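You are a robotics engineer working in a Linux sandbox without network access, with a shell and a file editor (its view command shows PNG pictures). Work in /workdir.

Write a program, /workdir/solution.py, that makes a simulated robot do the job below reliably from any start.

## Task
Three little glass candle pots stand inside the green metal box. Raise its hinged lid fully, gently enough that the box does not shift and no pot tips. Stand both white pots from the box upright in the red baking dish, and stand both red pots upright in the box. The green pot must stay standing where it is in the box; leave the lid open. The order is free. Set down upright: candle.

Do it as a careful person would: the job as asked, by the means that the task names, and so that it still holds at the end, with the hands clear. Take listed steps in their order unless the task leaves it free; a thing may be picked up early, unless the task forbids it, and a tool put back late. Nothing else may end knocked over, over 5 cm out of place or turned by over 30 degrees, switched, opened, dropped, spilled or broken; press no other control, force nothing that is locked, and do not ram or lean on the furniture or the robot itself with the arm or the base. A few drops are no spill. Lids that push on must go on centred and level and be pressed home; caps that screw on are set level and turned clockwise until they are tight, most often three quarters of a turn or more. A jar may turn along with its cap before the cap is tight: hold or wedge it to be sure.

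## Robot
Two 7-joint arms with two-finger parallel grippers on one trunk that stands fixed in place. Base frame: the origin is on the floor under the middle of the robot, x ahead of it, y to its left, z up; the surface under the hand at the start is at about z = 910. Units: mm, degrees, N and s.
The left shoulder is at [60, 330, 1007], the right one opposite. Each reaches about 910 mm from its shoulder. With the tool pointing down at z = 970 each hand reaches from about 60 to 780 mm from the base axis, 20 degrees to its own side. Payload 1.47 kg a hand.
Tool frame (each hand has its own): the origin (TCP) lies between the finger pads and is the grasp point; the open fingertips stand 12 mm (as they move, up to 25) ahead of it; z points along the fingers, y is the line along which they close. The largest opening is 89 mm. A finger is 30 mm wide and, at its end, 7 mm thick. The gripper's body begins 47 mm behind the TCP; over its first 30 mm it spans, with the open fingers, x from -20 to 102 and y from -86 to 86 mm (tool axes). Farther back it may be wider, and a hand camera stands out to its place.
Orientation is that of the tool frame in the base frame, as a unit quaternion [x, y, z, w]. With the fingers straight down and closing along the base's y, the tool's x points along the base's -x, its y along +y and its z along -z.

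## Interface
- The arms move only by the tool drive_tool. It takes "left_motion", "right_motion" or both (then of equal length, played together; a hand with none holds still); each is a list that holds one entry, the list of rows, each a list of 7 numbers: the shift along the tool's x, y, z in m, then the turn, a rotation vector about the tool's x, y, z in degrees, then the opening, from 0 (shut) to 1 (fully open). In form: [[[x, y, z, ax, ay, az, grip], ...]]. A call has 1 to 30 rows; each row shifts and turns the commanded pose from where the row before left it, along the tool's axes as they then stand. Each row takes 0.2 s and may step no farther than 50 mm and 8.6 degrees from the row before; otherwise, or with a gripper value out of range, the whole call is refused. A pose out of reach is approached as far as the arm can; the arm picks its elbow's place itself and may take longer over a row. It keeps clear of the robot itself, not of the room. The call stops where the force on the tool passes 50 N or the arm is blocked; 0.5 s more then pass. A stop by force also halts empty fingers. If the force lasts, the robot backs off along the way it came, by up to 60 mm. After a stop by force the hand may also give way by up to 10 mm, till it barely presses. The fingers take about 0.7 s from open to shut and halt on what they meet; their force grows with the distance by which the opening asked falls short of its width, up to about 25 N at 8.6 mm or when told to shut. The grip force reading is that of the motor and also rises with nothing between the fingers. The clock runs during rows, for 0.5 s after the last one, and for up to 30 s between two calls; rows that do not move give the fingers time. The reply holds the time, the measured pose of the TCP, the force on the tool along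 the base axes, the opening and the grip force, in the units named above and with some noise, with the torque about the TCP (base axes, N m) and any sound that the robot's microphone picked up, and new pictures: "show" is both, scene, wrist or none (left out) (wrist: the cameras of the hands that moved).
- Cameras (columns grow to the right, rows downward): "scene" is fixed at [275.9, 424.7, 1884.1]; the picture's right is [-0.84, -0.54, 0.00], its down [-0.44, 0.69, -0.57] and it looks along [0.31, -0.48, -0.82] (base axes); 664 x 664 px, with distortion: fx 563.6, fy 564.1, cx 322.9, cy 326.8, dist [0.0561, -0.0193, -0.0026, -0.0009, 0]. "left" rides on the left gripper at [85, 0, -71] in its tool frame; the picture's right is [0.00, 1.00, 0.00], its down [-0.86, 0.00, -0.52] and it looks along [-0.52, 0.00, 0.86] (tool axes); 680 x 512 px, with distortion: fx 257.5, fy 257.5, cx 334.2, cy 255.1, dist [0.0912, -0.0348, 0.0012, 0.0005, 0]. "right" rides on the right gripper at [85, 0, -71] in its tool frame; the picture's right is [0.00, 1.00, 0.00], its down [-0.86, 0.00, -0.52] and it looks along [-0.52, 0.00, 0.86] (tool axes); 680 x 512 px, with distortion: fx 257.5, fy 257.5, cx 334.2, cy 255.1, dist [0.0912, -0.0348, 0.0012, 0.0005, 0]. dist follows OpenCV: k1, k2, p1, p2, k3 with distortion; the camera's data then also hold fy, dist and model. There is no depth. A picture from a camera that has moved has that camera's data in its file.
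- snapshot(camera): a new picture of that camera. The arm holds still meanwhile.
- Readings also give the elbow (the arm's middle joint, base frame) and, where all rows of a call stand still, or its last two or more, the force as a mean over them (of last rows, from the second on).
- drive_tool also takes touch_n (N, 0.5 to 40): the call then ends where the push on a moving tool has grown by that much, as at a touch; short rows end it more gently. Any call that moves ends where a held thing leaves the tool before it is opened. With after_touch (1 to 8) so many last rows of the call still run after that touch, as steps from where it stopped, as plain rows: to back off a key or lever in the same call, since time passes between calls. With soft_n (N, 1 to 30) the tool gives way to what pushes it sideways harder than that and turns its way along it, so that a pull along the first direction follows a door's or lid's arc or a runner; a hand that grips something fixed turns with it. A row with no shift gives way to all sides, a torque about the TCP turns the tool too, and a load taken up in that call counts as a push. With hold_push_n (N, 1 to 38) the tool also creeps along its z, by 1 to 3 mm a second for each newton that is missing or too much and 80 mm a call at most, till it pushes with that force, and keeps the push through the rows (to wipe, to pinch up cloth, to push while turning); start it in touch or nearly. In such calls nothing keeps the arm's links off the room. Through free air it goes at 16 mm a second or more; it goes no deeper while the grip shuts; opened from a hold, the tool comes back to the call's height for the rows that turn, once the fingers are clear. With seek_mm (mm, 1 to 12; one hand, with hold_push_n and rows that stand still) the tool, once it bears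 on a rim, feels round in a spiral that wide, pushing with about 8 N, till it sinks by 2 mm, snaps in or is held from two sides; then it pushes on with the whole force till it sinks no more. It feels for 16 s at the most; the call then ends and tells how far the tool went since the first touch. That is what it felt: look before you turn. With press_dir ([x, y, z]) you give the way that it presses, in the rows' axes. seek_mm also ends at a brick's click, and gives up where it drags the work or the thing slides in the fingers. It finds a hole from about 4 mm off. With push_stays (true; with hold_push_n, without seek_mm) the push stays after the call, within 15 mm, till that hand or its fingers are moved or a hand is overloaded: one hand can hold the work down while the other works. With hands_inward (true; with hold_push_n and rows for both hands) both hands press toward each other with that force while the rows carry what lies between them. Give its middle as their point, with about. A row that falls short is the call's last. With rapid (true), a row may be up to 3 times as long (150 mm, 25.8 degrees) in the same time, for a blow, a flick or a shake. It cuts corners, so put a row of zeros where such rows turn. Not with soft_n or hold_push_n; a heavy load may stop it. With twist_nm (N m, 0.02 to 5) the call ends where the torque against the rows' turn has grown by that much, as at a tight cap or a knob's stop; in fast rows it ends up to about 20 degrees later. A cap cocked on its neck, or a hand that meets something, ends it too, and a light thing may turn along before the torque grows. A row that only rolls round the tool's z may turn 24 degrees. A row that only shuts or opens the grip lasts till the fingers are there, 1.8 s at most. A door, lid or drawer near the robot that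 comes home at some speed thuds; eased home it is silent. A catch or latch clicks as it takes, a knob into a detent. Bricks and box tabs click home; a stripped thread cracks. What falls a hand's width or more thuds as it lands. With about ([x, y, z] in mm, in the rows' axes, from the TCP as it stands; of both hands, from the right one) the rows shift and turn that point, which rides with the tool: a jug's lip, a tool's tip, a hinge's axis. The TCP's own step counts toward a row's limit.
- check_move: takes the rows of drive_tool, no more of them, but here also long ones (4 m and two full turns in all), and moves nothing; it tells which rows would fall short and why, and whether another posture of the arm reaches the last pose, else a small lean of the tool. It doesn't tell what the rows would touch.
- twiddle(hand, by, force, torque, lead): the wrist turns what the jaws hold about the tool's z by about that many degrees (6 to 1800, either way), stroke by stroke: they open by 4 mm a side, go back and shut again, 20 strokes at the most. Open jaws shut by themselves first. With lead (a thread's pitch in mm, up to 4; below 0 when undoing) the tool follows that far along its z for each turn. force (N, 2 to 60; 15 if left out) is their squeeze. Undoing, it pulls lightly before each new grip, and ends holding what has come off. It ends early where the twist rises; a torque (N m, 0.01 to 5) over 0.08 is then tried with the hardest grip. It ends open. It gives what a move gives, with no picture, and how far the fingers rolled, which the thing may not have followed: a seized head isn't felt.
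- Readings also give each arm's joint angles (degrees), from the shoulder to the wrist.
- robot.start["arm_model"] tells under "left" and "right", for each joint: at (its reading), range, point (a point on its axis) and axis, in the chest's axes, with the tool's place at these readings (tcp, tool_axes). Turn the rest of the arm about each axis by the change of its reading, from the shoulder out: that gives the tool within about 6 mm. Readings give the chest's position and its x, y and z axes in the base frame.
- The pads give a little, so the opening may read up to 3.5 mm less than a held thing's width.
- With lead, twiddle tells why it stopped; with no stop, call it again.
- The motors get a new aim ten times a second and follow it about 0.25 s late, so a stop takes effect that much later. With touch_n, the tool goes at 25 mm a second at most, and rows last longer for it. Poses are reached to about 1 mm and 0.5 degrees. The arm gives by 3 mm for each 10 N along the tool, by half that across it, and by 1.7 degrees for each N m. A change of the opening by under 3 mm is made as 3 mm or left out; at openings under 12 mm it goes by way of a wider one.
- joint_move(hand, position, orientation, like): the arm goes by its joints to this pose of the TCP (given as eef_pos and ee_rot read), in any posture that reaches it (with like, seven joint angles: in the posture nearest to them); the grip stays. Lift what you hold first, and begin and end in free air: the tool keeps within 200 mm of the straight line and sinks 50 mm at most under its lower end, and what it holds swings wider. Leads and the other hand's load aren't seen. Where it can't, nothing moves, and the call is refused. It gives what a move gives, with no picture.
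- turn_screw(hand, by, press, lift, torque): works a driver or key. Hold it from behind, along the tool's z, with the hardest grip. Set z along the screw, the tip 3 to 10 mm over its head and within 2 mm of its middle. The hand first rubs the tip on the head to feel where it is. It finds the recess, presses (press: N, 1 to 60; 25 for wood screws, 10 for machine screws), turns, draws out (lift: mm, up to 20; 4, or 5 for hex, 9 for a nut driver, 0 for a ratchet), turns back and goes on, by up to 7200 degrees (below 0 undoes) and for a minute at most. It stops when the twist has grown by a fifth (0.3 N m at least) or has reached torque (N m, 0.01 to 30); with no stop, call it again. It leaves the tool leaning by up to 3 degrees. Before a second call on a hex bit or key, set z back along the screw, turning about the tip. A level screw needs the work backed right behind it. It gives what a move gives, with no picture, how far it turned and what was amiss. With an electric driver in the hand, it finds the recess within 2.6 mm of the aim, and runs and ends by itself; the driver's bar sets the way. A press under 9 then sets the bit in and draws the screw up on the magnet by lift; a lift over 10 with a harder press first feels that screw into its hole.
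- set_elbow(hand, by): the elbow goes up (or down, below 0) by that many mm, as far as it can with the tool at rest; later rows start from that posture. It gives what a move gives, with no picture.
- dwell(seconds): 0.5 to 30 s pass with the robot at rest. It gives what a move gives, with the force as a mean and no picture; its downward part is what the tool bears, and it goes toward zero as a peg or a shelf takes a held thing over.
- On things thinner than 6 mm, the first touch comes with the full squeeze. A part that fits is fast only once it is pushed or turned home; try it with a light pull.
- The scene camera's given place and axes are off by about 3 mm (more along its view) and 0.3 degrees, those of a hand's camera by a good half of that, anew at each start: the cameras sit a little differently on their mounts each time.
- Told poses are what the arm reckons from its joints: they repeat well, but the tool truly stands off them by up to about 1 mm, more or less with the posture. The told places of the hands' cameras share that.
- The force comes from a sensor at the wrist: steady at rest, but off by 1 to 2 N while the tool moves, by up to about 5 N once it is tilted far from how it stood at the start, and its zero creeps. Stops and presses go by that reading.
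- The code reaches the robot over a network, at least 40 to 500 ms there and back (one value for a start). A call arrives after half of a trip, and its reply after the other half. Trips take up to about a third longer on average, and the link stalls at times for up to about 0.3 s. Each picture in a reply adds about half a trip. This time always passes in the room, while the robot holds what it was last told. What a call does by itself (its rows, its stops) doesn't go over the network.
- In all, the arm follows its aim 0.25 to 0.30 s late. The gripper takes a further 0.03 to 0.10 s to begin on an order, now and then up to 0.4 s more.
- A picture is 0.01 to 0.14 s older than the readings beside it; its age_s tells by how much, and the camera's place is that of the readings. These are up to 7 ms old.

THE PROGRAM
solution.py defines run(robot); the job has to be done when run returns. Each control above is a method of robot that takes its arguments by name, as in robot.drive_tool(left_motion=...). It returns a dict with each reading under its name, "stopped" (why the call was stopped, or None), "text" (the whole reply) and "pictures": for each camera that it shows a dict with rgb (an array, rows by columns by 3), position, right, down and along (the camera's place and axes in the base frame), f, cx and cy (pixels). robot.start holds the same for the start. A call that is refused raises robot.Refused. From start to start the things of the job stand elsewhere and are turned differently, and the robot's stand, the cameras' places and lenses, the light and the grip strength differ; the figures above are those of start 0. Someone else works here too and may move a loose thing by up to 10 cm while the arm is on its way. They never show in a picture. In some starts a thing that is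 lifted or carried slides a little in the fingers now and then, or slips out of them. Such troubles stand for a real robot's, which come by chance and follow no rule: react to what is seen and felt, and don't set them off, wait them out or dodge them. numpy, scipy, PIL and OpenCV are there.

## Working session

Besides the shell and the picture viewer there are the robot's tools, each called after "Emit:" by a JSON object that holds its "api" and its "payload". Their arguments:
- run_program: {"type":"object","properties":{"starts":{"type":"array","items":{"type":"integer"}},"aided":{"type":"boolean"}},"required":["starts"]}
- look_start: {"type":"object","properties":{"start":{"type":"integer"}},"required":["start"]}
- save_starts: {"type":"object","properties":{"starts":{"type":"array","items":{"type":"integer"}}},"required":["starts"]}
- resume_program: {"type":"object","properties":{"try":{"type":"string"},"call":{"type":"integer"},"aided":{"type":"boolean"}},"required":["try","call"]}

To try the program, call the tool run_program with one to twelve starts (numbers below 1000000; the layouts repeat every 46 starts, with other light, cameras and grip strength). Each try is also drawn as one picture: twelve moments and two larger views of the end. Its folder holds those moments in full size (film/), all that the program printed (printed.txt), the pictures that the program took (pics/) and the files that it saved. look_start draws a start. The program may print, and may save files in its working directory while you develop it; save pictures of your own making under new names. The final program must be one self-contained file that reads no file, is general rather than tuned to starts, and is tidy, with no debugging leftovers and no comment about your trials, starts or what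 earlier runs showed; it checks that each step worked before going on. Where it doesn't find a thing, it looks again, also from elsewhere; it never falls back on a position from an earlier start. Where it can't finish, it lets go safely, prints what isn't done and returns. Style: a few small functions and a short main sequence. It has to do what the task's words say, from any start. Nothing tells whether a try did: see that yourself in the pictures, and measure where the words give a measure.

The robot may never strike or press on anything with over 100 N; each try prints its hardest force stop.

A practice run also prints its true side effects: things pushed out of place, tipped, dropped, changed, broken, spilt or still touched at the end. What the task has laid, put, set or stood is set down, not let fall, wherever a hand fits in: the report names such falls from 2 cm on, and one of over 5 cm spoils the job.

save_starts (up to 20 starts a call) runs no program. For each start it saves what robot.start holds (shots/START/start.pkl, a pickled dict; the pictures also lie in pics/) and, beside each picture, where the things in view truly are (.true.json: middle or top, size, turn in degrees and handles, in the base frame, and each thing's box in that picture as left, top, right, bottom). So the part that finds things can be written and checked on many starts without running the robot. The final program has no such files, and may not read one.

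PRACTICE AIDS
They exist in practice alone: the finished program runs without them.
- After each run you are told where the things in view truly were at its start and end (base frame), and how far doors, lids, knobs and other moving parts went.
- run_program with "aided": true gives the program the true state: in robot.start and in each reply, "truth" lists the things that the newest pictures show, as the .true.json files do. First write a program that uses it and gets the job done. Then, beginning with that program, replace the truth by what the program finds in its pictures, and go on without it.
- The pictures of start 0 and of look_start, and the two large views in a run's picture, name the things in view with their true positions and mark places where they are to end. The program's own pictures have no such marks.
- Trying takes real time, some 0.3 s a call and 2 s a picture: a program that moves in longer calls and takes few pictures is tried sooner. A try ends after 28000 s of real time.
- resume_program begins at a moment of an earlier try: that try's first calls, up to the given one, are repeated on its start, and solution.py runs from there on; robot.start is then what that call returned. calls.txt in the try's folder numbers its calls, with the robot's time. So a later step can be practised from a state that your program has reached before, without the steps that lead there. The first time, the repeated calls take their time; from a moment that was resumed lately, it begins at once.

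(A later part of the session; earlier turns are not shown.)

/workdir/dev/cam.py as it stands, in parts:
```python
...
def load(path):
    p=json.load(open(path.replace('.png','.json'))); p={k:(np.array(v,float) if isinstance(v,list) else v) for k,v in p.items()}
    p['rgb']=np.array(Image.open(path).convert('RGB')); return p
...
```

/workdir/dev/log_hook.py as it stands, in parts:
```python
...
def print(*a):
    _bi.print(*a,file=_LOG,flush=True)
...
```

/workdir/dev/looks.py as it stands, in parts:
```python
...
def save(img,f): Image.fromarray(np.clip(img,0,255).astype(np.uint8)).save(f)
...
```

View /workdir/runs/049_start40/film.png

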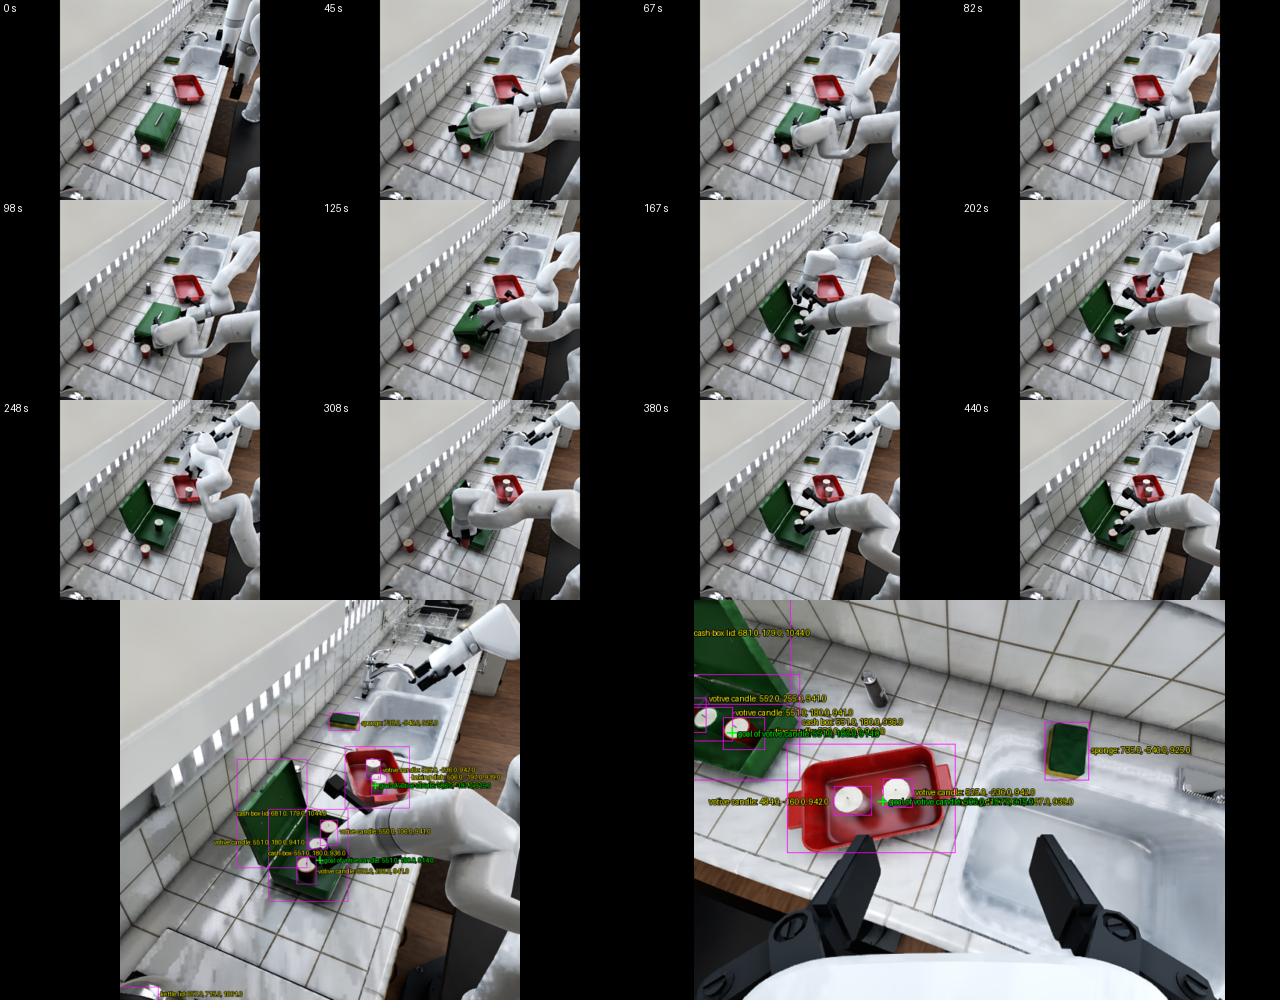

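```bash
cd /workdir && ls runs/049_start40 runs/049_start40/film; cat runs/049_start40/printed.txt; python -c "
from PIL import Image
import glob
for f in sorted(glob.glob('runs/049_start40/film/*')): print(f, Image.open(f).size)"
```

```text
runs/049_start40:
calls.txt
film
film.png
pics
printed.txt
solution.py

runs/049_start40/film:
00_0s.png
01_45s.png
02_67s.png
03_82s.png
04_98s.png
05_125s.png
06_167s.png
07_202s.png
08_248s.png
09_308s.png
10_380s.png
11_440s.png
the left hand's move ended early: stopped in row 6 (left hand): the held thing left the tool; the commanded pose is now the measured one
Done.
runs/049_start40/film/00_0s.png (640, 400)
runs/049_start40/film/01_45s.png (640, 400)
runs/049_start40/film/02_67s.png (640, 400)
runs/049_start40/film/03_82s.png (640, 400)
runs/049_start40/film/04_98s.png (640, 400)
runs/049_start40/film/05_125s.png (640, 400)
runs/049_start40/film/06_167s.png (640, 400)
runs/049_start40/film/07_202s.png (640, 400)
runs/049_start40/film/08_248s.png (640, 400)
runs/049_start40/film/09_308s.png (640, 400)
runs/049_start40/film/10_380s.png (640, 400)
runs/049_start40/film/11_440s.png (640, 400)
```

```bash
cd /workdir && cat > dev/ends.py <<'EOF'
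import sys, glob, json, numpy as np
from PIL import Image, ImageDraw
run = sys.argv[1]
dirs = sorted(glob.glob(f'runs/{run}_start*'), key=lambda d: int(d.split('start')[1]))
if len(sys.argv) > 2:
    dirs = [d for d in dirs if d.split('start')[1] in sys.argv[2:]]
W, H = 510, 384
sheet = Image.new('RGB', (4 * W, (len(dirs) + 1) // 2 * H))
for i, d in enumerate(dirs):
    for j, cam in enumerate(('left', 'right')):
        f = sorted(glob.glob(f'{d}/pics/*_{cam}.png'))[-1]
        im = Image.open(f).convert('RGB')
        x0 = 200 if cam == 'left' else 0
        im = im.crop((x0, 20, x0 + 480, 381)).resize((W, H), Image.LANCZOS)
        ImageDraw.Draw(im).text((4, 4), f, fill=(255, 255, 0))
        sheet.paste(im, ((i % 2 * 2 + j) * W, i // 2 * H))
sheet.save(f'dev/ends_{run}.png')
EOF
python dev/ends.py 049; ls runs/049_start40/pics | tail -4
```

```text
204_left.json
204_left.png
205_right.json
205_right.png
```

View /workdir/dev/ends_049.png

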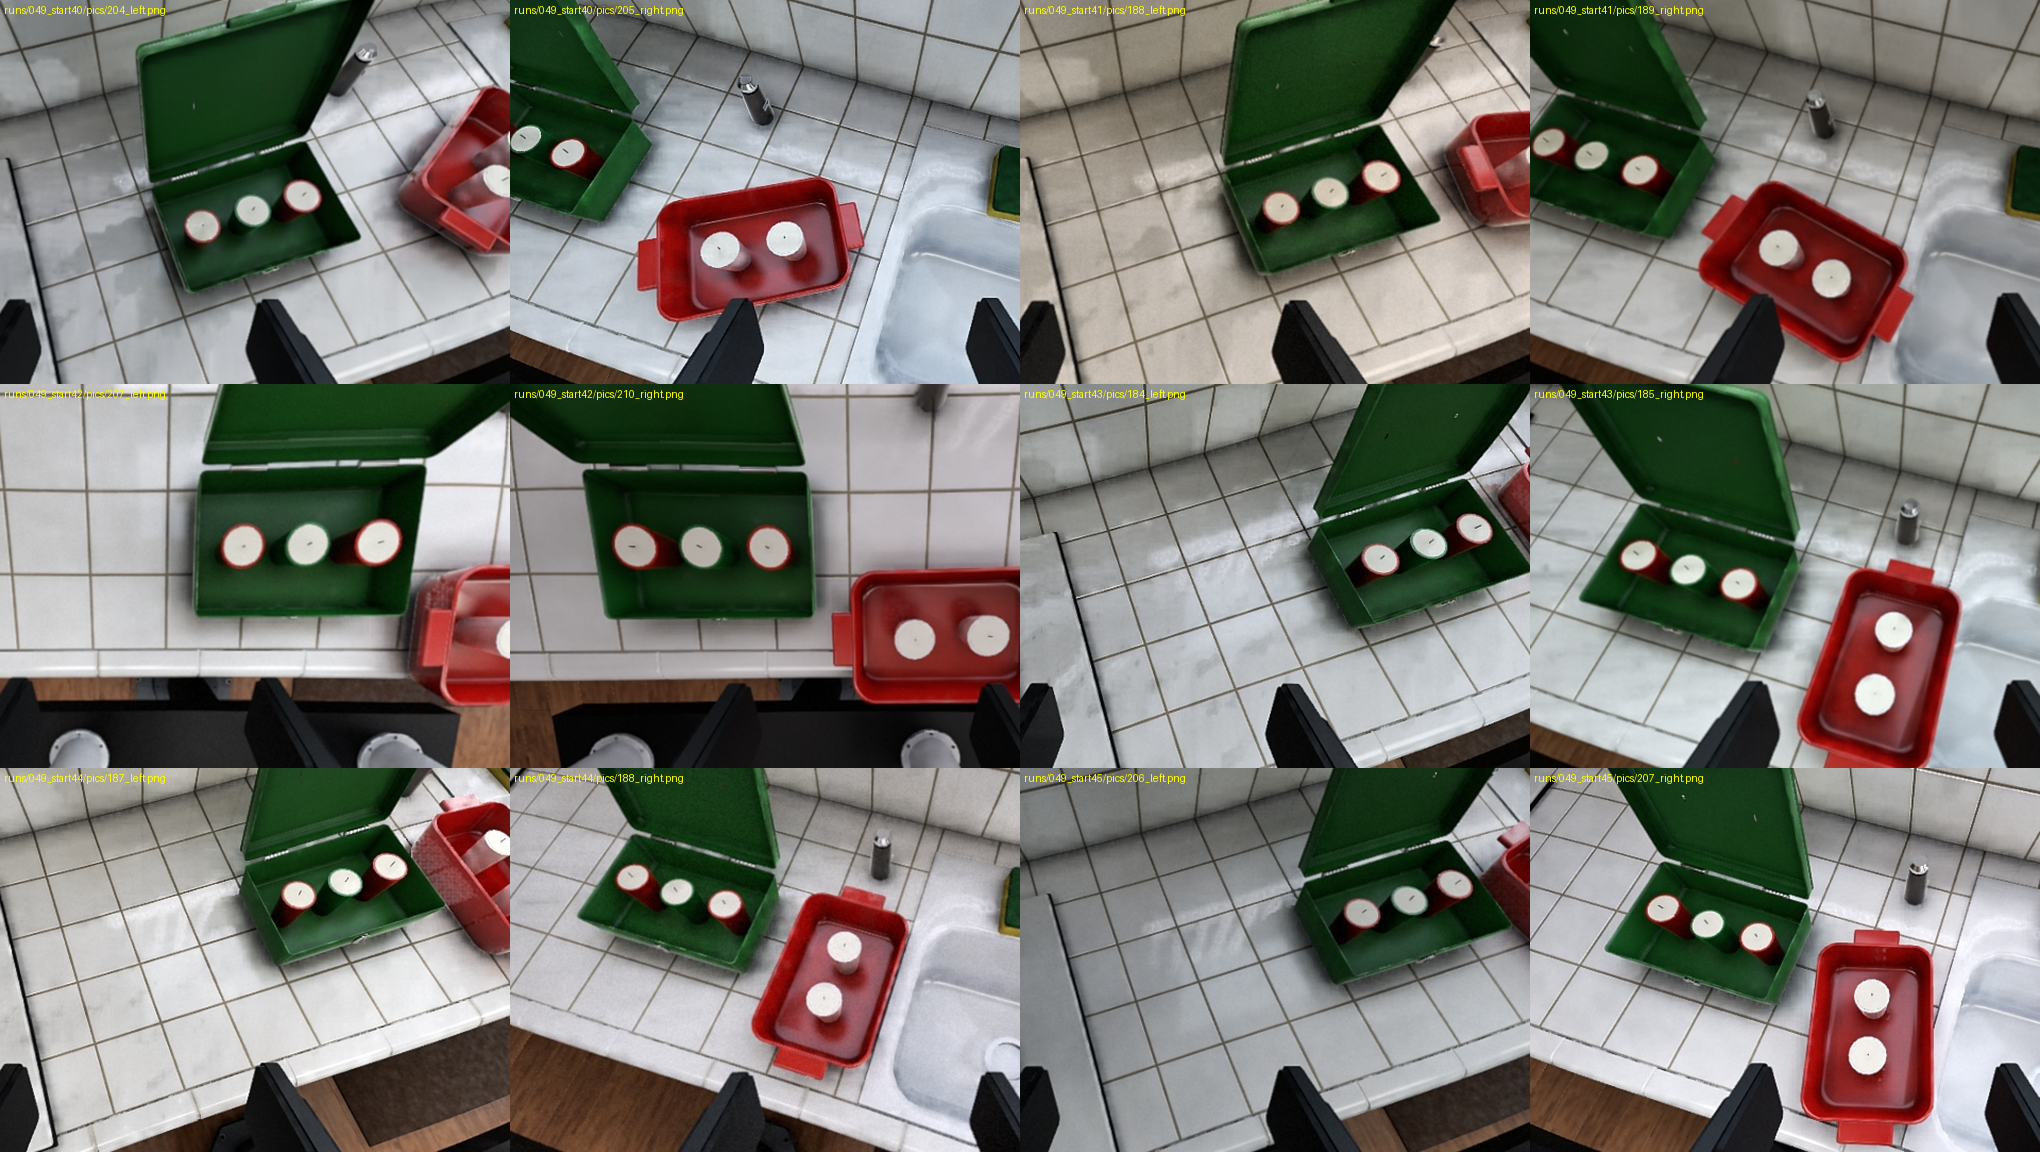

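Emit:
{"api": "run_program", "payload": {"starts": [1381,1394,1398,1404,1409,1415], "aided": false}}

```text
start 1381: the program ran to its end; ended at 396 s after 157 calls; force stops 0; side effects: none; picture: runs/050_start1381/film.png
truly, at the start (base frame, mm): cash box lid middle [648.0, -123.0, 986.0], turned to -0.0 degrees (shut 0.0, open 105.0); dish top [589.0, -375.0, 915.0], turned -7.0 degrees; votive candle middle [889.0, 230.0, 937.0], turned 26.0 degrees; votive candle middle [549.0, 292.0, 937.0], turned 12.0 degrees
truly, at the end (base frame, mm): cash box lid middle [781.0, -123.0, 1044.0], turned to 105.0 degrees (shut 0.0, open 105.0); votive candle middle [635.0, -382.0, 942.0], turned -70.0 degrees; dish top [589.0, -375.0, 915.0], turned -7.0 degrees; votive candle middle [544.0, -371.0, 942.0], turned -8.0 degrees; votive candle middle [651.0, -48.0, 941.0], turned -60.0 degrees; cash box top [651.0, -123.0, 914.0], turned -90.0 degrees; votive candle middle [651.0, -199.0, 941.0], turned 14.0 degrees; votive candle middle [651.0, -123.0, 941.0], turned 0.0 degrees; baking dish middle [589.0, -375.0, 939.0], turned -7.0 degrees; kettle lid middle [757.0, 615.0, 1061.0], turned -160.0 degrees; cash box middle [651.0, -123.0, 936.0], turned -90.0 degrees
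truly, parts that move: cash box lid turns from 0 (shut) to 105 (open) degrees: -0 at the start, -0 to 105 on the way, 105 at the end; pull-out bread board slides from 0 (shut) to 300 (open) mm: 0 at the start, 0 to 0 on the way, 0 at the end; utensil drawer slides from 0 (shut) to 390 (open) mm: 0 at the start, 0 to 0 on the way, 0 at the end; blind vane seven turns from 0 (shut) to 70 (open) degrees: 0 at the start, 0 to 0 on the way, 0 at the end; blind vane six turns from 0 (shut) to 70 (open) degrees: 0 at the start, 0 to 0 on the way, 0 at the end; blind vane eight turns from 0 (shut) to 70 (open) degrees: 0 at the start, 0 to 0 on the way, 0 at the end; blind vane five turns from 0 (shut) to 70 (open) degrees: 0 at the start, 0 to 0 on the way, 0 at the end; blind vane nine turns from 0 (shut) to 70 (open) degrees: 0 at the start, 0 to 0 on the way, 0 at the end
Done.

start 1394: the program ran to its end; ended at 441 s after 160 calls; force stops 0; side effects: none; picture: runs/050_start1394/film.png
truly, at the start (base frame, mm): cash box lid middle [746.0, 50.0, 986.0], turned to -0.0 degrees (shut 0.0, open 105.0); dish top [696.0, -270.0, 915.0], turned -157.0 degrees; votive candle middle [809.0, 392.0, 937.0], turned -105.0 degrees; votive candle middle [602.0, 125.0, 937.0], turned -70.0 degrees
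truly, at the end (base frame, mm): cash box lid middle [879.0, 49.0, 1044.0], turned to 105.0 degrees (shut 0.0, open 105.0); votive candle middle [653.0, -287.0, 942.0], turned 42.0 degrees; dish top [696.0, -270.0, 915.0], turned -157.0 degrees; votive candle middle [736.0, -252.0, 942.0], turned -58.0 degrees; votive candle middle [750.0, 123.0, 941.0], turned -176.0 degrees; cash box top [749.0, 50.0, 914.0], turned -90.0 degrees; votive candle middle [749.0, -21.0, 941.0], turned -56.0 degrees; votive candle middle [749.0, 50.0, 941.0], turned 0.0 degrees; baking dish middle [696.0, -270.0, 939.0], turned -157.0 degrees
truly, parts that move: cash box lid turns from 0 (shut) to 105 (open) degrees: -0 at the start, -0 to 105 on the way, 105 at the end; blind vane four turns from 0 (shut) to 70 (open) degrees: 0 at the start, 0 to 0 on the way, 0 at the end; blind vane three turns from 0 (shut) to 70 (open) degrees: 0 at the start, 0 to 0 on the way, 0 at the end; blind vane five turns from 0 (shut) to 70 (open) degrees: 0 at the start, 0 to 0 on the way, 0 at the end; blind vane two turns from 0 (shut) to 70 (open) degrees: 0 at the start, 0 to 0 on the way, 0 at the end; blind vane six turns from 0 (shut) to 70 (open) degrees: 0 at the start, 0 to 0 on the way, 0 at the end; blind vane one turns from 0 (shut) to 70 (open) degrees: 0 at the start, 0 to 0 on the way, 0 at the end
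Done.

start 1398: the program ran to its end; ended at 374 s after 150 calls; force stops 0; side effects: none; picture: runs/050_start1398/film.png
truly, at the start (base frame, mm): cash box lid middle [548.0, 178.0, 986.0], turned to -0.0 degrees (shut 0.0, open 105.0); dish top [544.0, -229.0, 915.0], turned -50.0 degrees; votive candle middle [777.0, 384.0, 937.0], turned -120.0 degrees; votive candle middle [658.0, 414.0, 937.0], turned -116.0 degrees; baking dish middle [544.0, -229.0, 939.0], turned -50.0 degrees
truly, at the end (base frame, mm): cash box lid middle [681.0, 177.0, 1044.0], turned to 105.0 degrees (shut 0.0, open 105.0); votive candle middle [514.0, -194.0, 942.0], turned 19.0 degrees; dish top [544.0, -229.0, 915.0], turned -50.0 degrees; votive candle middle [574.0, -263.0, 942.0], turned -65.0 degrees; votive candle middle [552.0, 252.0, 941.0], turned -143.0 degrees; cash box top [551.0, 178.0, 914.0], turned -90.0 degrees; votive candle middle [552.0, 102.0, 941.0], turned 162.0 degrees; votive candle middle [551.0, 178.0, 941.0], turned 0.0 degrees; baking dish middle [544.0, -229.0, 939.0], turned -50.0 degrees; cash box middle [551.0, 178.0, 936.0], turned -90.0 degrees; kettle lid middle [657.0, 715.0, 1061.0], turned -160.0 degrees; sponge middle [735.0, -540.0, 925.0]
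truly, parts that move: cash box lid turns from 0 (shut) to 105 (open) degrees: -0 at the start, -0 to 105 on the way, 105 at the end; pull-out bread board slides from 0 (shut) to 300 (open) mm: 0 at the start, 0 to 0 on the way, 0 at the end; utensil drawer slides from 0 (shut) to 390 (open) mm: 0 at the start, 0 to 0 on the way, 0 at the end; blind vane two turns from 0 (shut) to 70 (open) degrees: 0 at the start, 0 to 0 on the way, 0 at the end; blind vane three turns from 0 (shut) to 70 (open) degrees: 0 at the start, 0 to 0 on the way, 0 at the end; blind vane one turns from 0 (shut) to 70 (open) degrees: 0 at the start, 0 to 0 on the way, 0 at the end; blind vane four turns from 0 (shut) to 70 (open) degrees: 0 at the start, 0 to 0 on the way, 0 at the end
Done.

start 1404: the program ran to its end; ended at 763 s after 276 calls; force stops 0; side effects: none; picture: runs/050_start1404/film.png
truly, at the start (base frame, mm): cash box lid middle [564.0, 0.0, 986.0], turned to -0.0 degrees (shut 0.0, open 105.0); dish top [473.0, -286.0, 915.0], turned 165.0 degrees; votive candle middle [778.0, 161.0, 937.0], turned 10.0 degrees; votive candle middle [414.0, 12.0, 937.0], turned 30.0 degrees; baking dish middle [473.0, -286.0, 939.0], turned 165.0 degrees; cash box middle [566.0, 0.0, 936.0], turned -90.0 degrees
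truly, at the end (base frame, mm): cash box lid middle [697.0, 1.0, 1044.0], turned to 105.0 degrees (shut 0.0, open 105.0); votive candle middle [425.0, -274.0, 942.0], turned -59.0 degrees; dish top [473.0, -286.0, 915.0], turned 165.0 degrees; votive candle middle [515.0, -296.0, 942.0], turned -59.0 degrees; votive candle middle [570.0, 71.0, 941.0], turned -4.0 degrees; cash box top [567.0, 0.0, 914.0], turned -90.0 degrees; votive candle middle [574.0, -78.0, 941.0], turned -47.0 degrees; votive candle middle [567.0, 0.0, 941.0], turned 0.0 degrees; baking dish middle [473.0, -286.0, 939.0], turned 165.0 degrees; kettle lid middle [707.0, 665.0, 1061.0], turned -160.0 degrees; pepper shaker middle [756.0, -270.0, 948.0], turned 0.0 degrees
truly, parts that move: cash box lid turns from 0 (shut) to 105 (open) degrees: -0 at the start, -0 to 105 on the way, 105 at the end; utensil drawer slides from 0 (shut) to 390 (open) mm: 0 at the start, 0 to 0 on the way, 0 at the end; blind vane six turns from 0 (shut) to 70 (open) degrees: 0 at the start, 0 to 0 on the way, 0 at the end; blind vane seven turns from 0 (shut) to 70 (open) degrees: 0 at the start, 0 to 0 on the way, 0 at the end; blind vane eight turns from 0 (shut) to 70 (open) degrees: 0 at the start, 0 to 0 on the way, 0 at the end
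the red pot is not where it was
the right hand's move ended early: stopped in row 5 (right hand): the held thing left the tool; the commanded pose is now the measured one
Done.

start 1409: the program ran to its end; ended at 429 s after 168 calls; force stops 0; side effects: none; picture: runs/050_start1409/film.png
truly, at the start (base frame, mm): cash box lid middle [548.0, -18.0, 986.0], turned to -0.0 degrees (shut 0.0, open 105.0); dish top [482.0, -261.0, 915.0], turned 0.0 degrees; votive candle middle [580.0, 417.0, 937.0], turned 84.0 degrees; votive candle middle [636.0, 338.0, 937.0], turned -146.0 degrees; baking dish middle [482.0, -261.0, 939.0], turned 0.0 degrees; cash box middle [550.0, -18.0, 936.0], turned -90.0 degrees
truly, at the end (base frame, mm): cash box lid middle [681.0, -18.0, 1044.0], turned to 105.0 degrees (shut 0.0, open 105.0); votive candle middle [438.0, -265.0, 942.0], turned -70.0 degrees; dish top [482.0, -261.0, 915.0], turned 0.0 degrees; votive candle middle [524.0, -264.0, 942.0], turned -67.0 degrees; votive candle middle [549.0, 53.0, 941.0], turned 9.0 degrees; cash box top [551.0, -18.0, 914.0], turned -90.0 degrees; votive candle middle [552.0, -94.0, 941.0], turned 136.0 degrees; votive candle middle [551.0, -18.0, 941.0], turned 0.0 degrees; baking dish middle [482.0, -261.0, 939.0], turned 0.0 degrees; pepper shaker middle [740.0, -288.0, 948.0], turned 0.0 degrees; kettle lid middle [657.0, 715.0, 1061.0], turned -160.0 degrees; sponge middle [735.0, -540.0, 925.0]
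truly, parts that move: cash box lid turns from 0 (shut) to 105 (open) degrees: -0 at the start, -0 to 105 on the way, 105 at the end; blind vane seven turns from 0 (shut) to 70 (open) degrees: 0 at the start, 0 to 0 on the way, 0 at the end; blind vane six turns from 0 (shut) to 70 (open) degrees: 0 at the start, 0 to 0 on the way, 0 at the end; blind vane eight turns from 0 (shut) to 70 (open) degrees: 0 at the start, 0 to 0 on the way, 0 at the end; blind vane five turns from 0 (shut) to 70 (open) degrees: 0 at the start, 0 to 0 on the way, 0 at the end
the red pot slipped out of the fingers
Done.

start 1415: the program ran to its end; ended at 568 s after 210 calls; force stops 0; side effects: none; picture: runs/050_start1415/film.png
truly, at the start (base frame, mm): cash box lid middle [648.0, -74.0, 986.0], turned to -0.0 degrees (shut 0.0, open 105.0); dish top [603.0, -320.0, 915.0], turned -176.0 degrees; votive candle middle [911.0, 193.0, 937.0], turned -108.0 degrees; votive candle middle [429.0, 220.0, 937.0], turned 43.0 degrees; baking dish middle [603.0, -320.0, 939.0], turned -176.0 degrees
truly, at the end (base frame, mm): cash box lid middle [782.0, -73.0, 1044.0], turned to 105.0 degrees (shut 0.0, open 105.0); votive candle middle [558.0, -323.0, 942.0], turned -79.0 degrees; dish top [603.0, -320.0, 915.0], turned -176.0 degrees; votive candle middle [649.0, -317.0, 942.0], turned -62.0 degrees; votive candle middle [649.0, -149.0, 941.0], turned 173.0 degrees; cash box top [652.0, -73.0, 914.0], turned -90.0 degrees; votive candle middle [651.0, -2.0, 941.0], turned -6.0 degrees; votive candle middle [652.0, -73.0, 941.0], turned 0.0 degrees; baking dish middle [603.0, -320.0, 939.0], turned -176.0 degrees
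truly, parts that move: cash box lid turns from 0 (shut) to 105 (open) degrees: -0 at the start, -0 to 105 on the way, 105 at the end; blind vane seven turns from 0 (shut) to 70 (open) degrees: 0 at the start, 0 to 0 on the way, 0 at the end; blind vane six turns from 0 (shut) to 70 (open) degrees: 0 at the start, 0 to 0 on the way, 0 at the end; blind vane eight turns from 0 (shut) to 70 (open) degrees: 0 at the start, 0 to 0 on the way, 0 at the end; blind vane five turns from 0 (shut) to 70 (open) degrees: 0 at the start, 0 to 0 on the way, 0 at the end; blind vane nine turns from 0 (shut) to 70 (open) degrees: 0 at the start, 0 to 0 on the way, 0 at the end
the white pot slipped out of the fingers
Done.
```

```bash
cd /workdir && python dev/ends.py 050; for d in runs/049_* runs/050_*; do cmp -s $d/solution.py solution.py && s=same || s=DIFFERENT; echo "$d [$s]: $(tr '\n' '|' < $d/printed.txt)"; done; cmp solution.py dev/solution_final1.py && echo final-unchanged
```

```text
runs/049_start40 [same]: the left hand's move ended early: stopped in row 6 (left hand): the held thing left the tool; the commanded pose is now the measured one|Done.|
runs/049_start41 [same]: Done.|
runs/049_start42 [same]: Done.|
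runs/049_start43 [same]: Done.|
runs/049_start44 [same]: Done.|
runs/049_start45 [same]: Done.|
runs/050_start1381 [same]: Done.|
runs/050_start1394 [same]: Done.|
runs/050_start1398 [same]: Done.|
runs/050_start1404 [same]: the red pot is not where it was|the right hand's move ended early: stopped in row 5 (right hand): the held thing left the tool; the commanded pose is now the measured one|Done.|
runs/050_start1409 [same]: the red pot slipped out of the fingers|Done.|
runs/050_start1415 [same]: the white pot slipped out of the fingers|Done.|
final-unchanged
```

View /workdir/dev/ends_050.png

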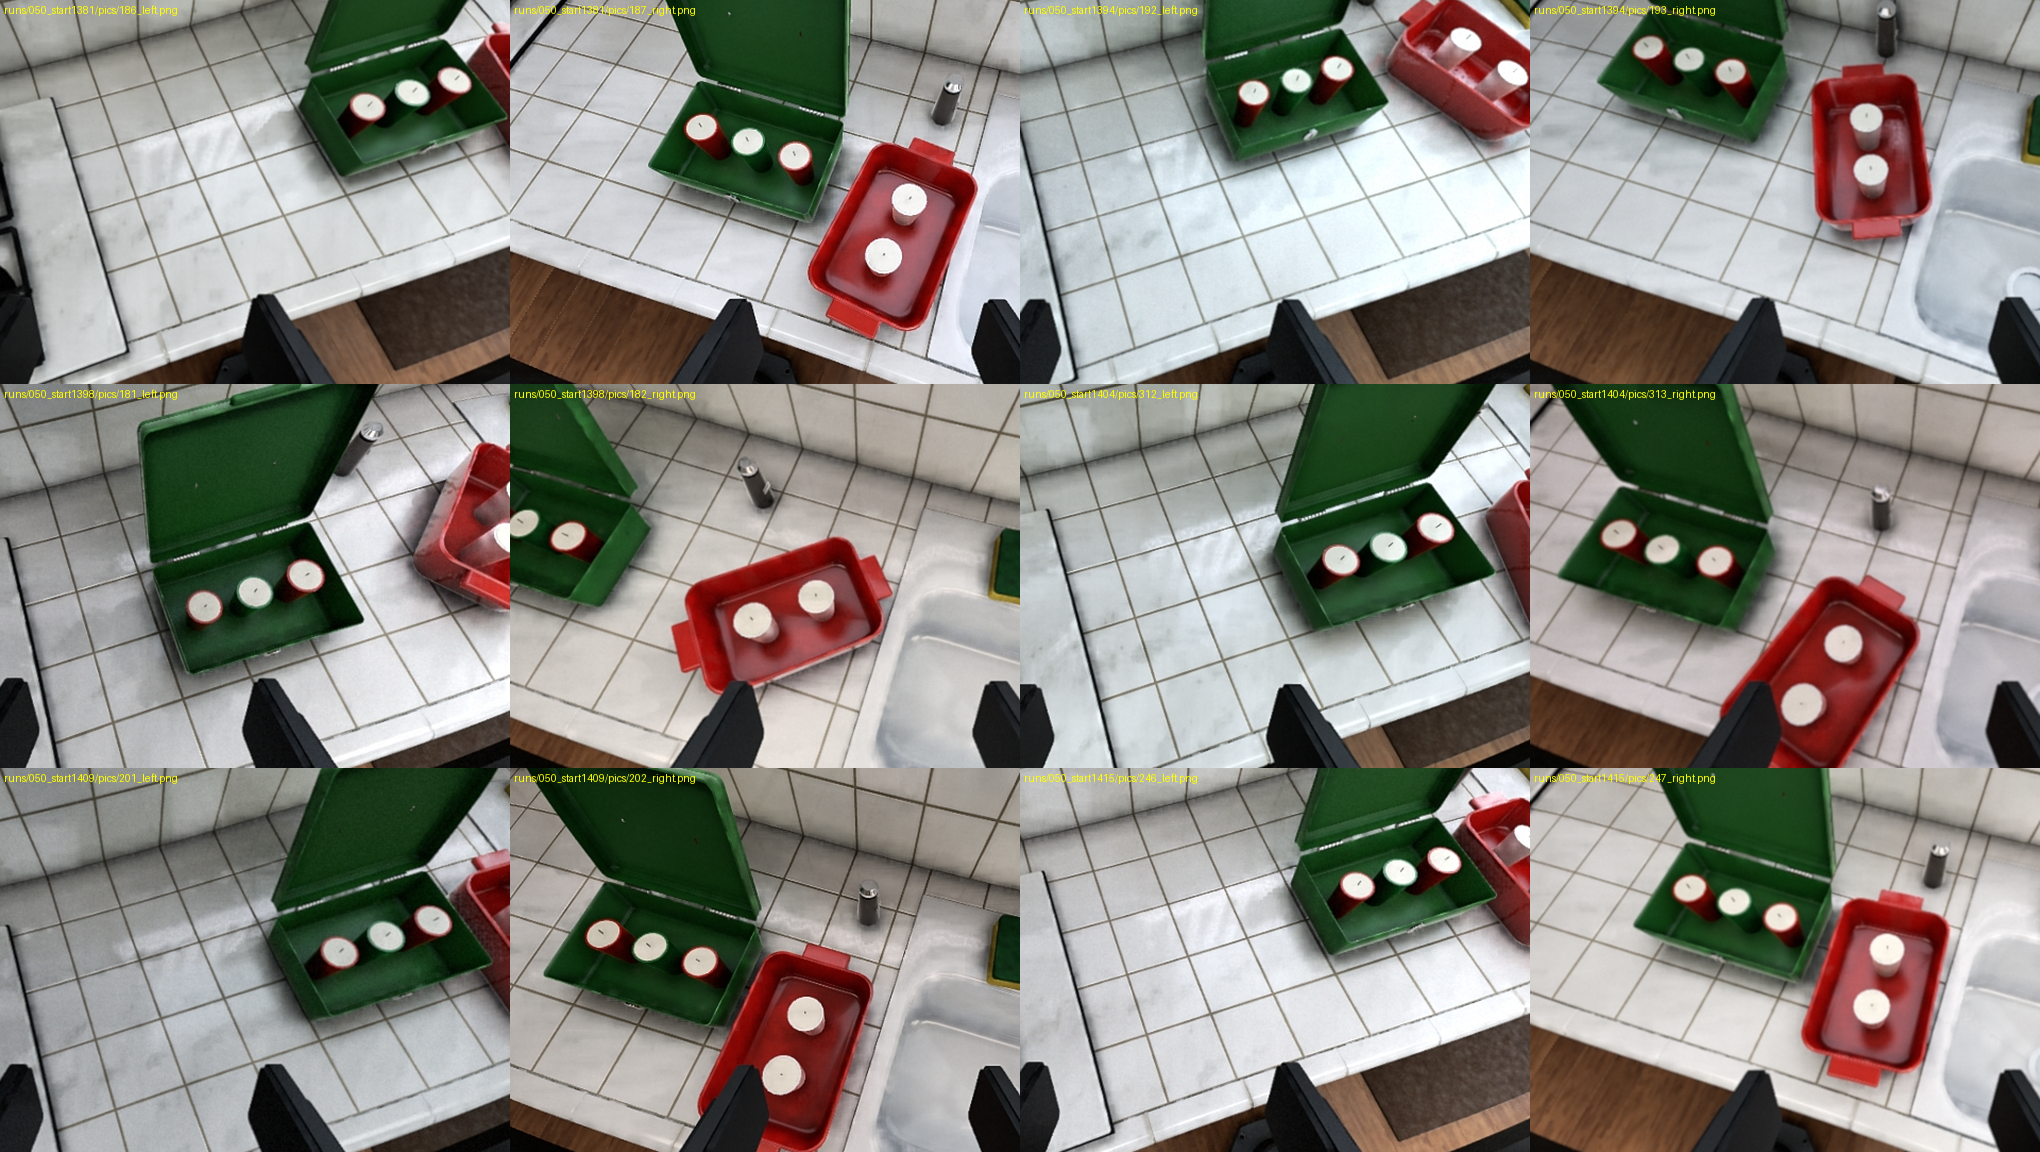

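View /workdir/runs/050_start1404/film.png

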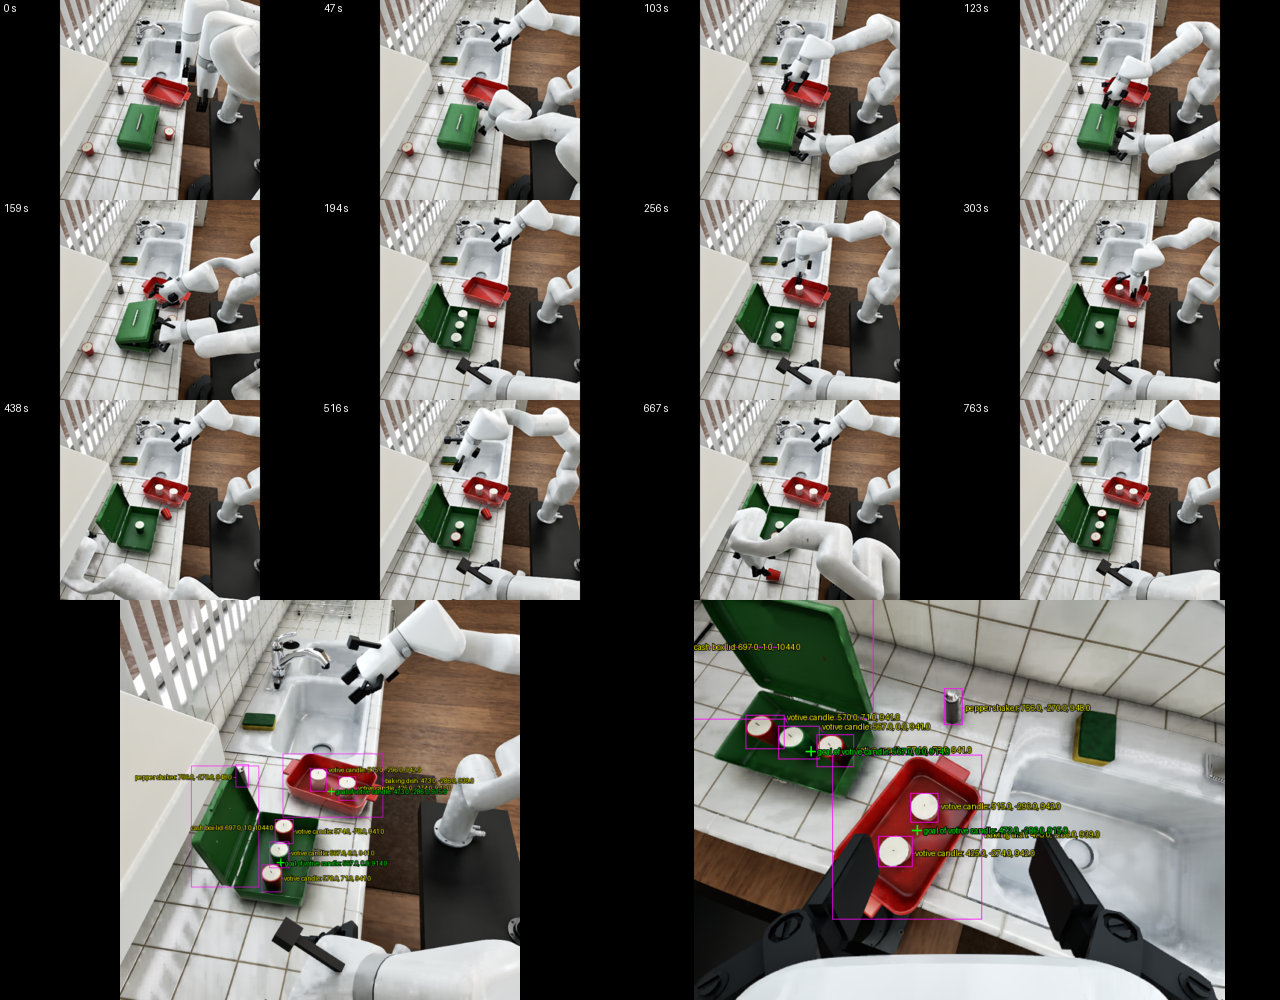

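```bash
cd /workdir && cat > dev/surveys.py <<'EOF'
import sys, glob, json, numpy as np
from PIL import Image, ImageDraw
rows = []
for d in sys.argv[2:]:
    got = []
    for f in sorted(glob.glob(f'runs/{d}/pics/*_right.png')):
        try:
            p = json.load(open(f[:-4] + '.json'))['position']
        except Exception:
            continue
        if p[2] > 1290 and p[1] < -300: got.append(f)
    rows.append(got)
    print(d, [g[-13:-10] for g in got])
W, H = 250, 240
n = max(map(len, rows))
cols = min(n, 8)
lines = sum(-(-len(r) // cols) for r in rows)
sheet = Image.new('RGB', (cols * W, lines * H))
y = 0
for r in rows:
    for j, f in enumerate(r):
        im = Image.open(f).convert('RGB').crop((0, 40, 354, 380)).resize((W, H), Image.LANCZOS)
        ImageDraw.Draw(im).text((4, 4), f[9:], fill=(255, 255, 0))
        sheet.paste(im, (j % cols * W, (y + j // cols) * H))
    y += -(-len(r) // cols)
sheet.save(sys.argv[1])
EOF
python dev/surveys.py dev/slips_r.png 049_start40 050_start1404 050_start1409 050_start1415
sed -e "s/_right.png/_left.png/; s/p\[1\] < -300/p[1] > 300/; s/(0, 40, 354, 380)/(230, 30, 680, 400)/; s/g\[-13:-10\]/g[-12:-9]/" dev/surveys.py > dev/surveys_l.py
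python dev/surveys_l.py dev/slips_l.png 049_start40 050_start1404 050_start1409 050_start1415
```

```text
049_start40 ['007', '077', '105', '135', '152', '180', '205']
050_start1404 ['007', '020', '084', '112', '140', '157', '201', '244', '289', '313']
050_start1409 ['007', '076', '106', '133', '151', '178', '202']
050_start1415 ['007', '079', '102', '134', '165', '197', '222', '247']
049_start40 ['006', '076', '104', '134', '151', '179', '204']
050_start1404 ['006', '019', '083', '111', '139', '156', '200', '243', '288', '312']
050_start1409 ['006', '075', '105', '132', '150', '177', '201']
050_start1415 ['006', '078', '101', '133', '164', '196', '221', '246']
```

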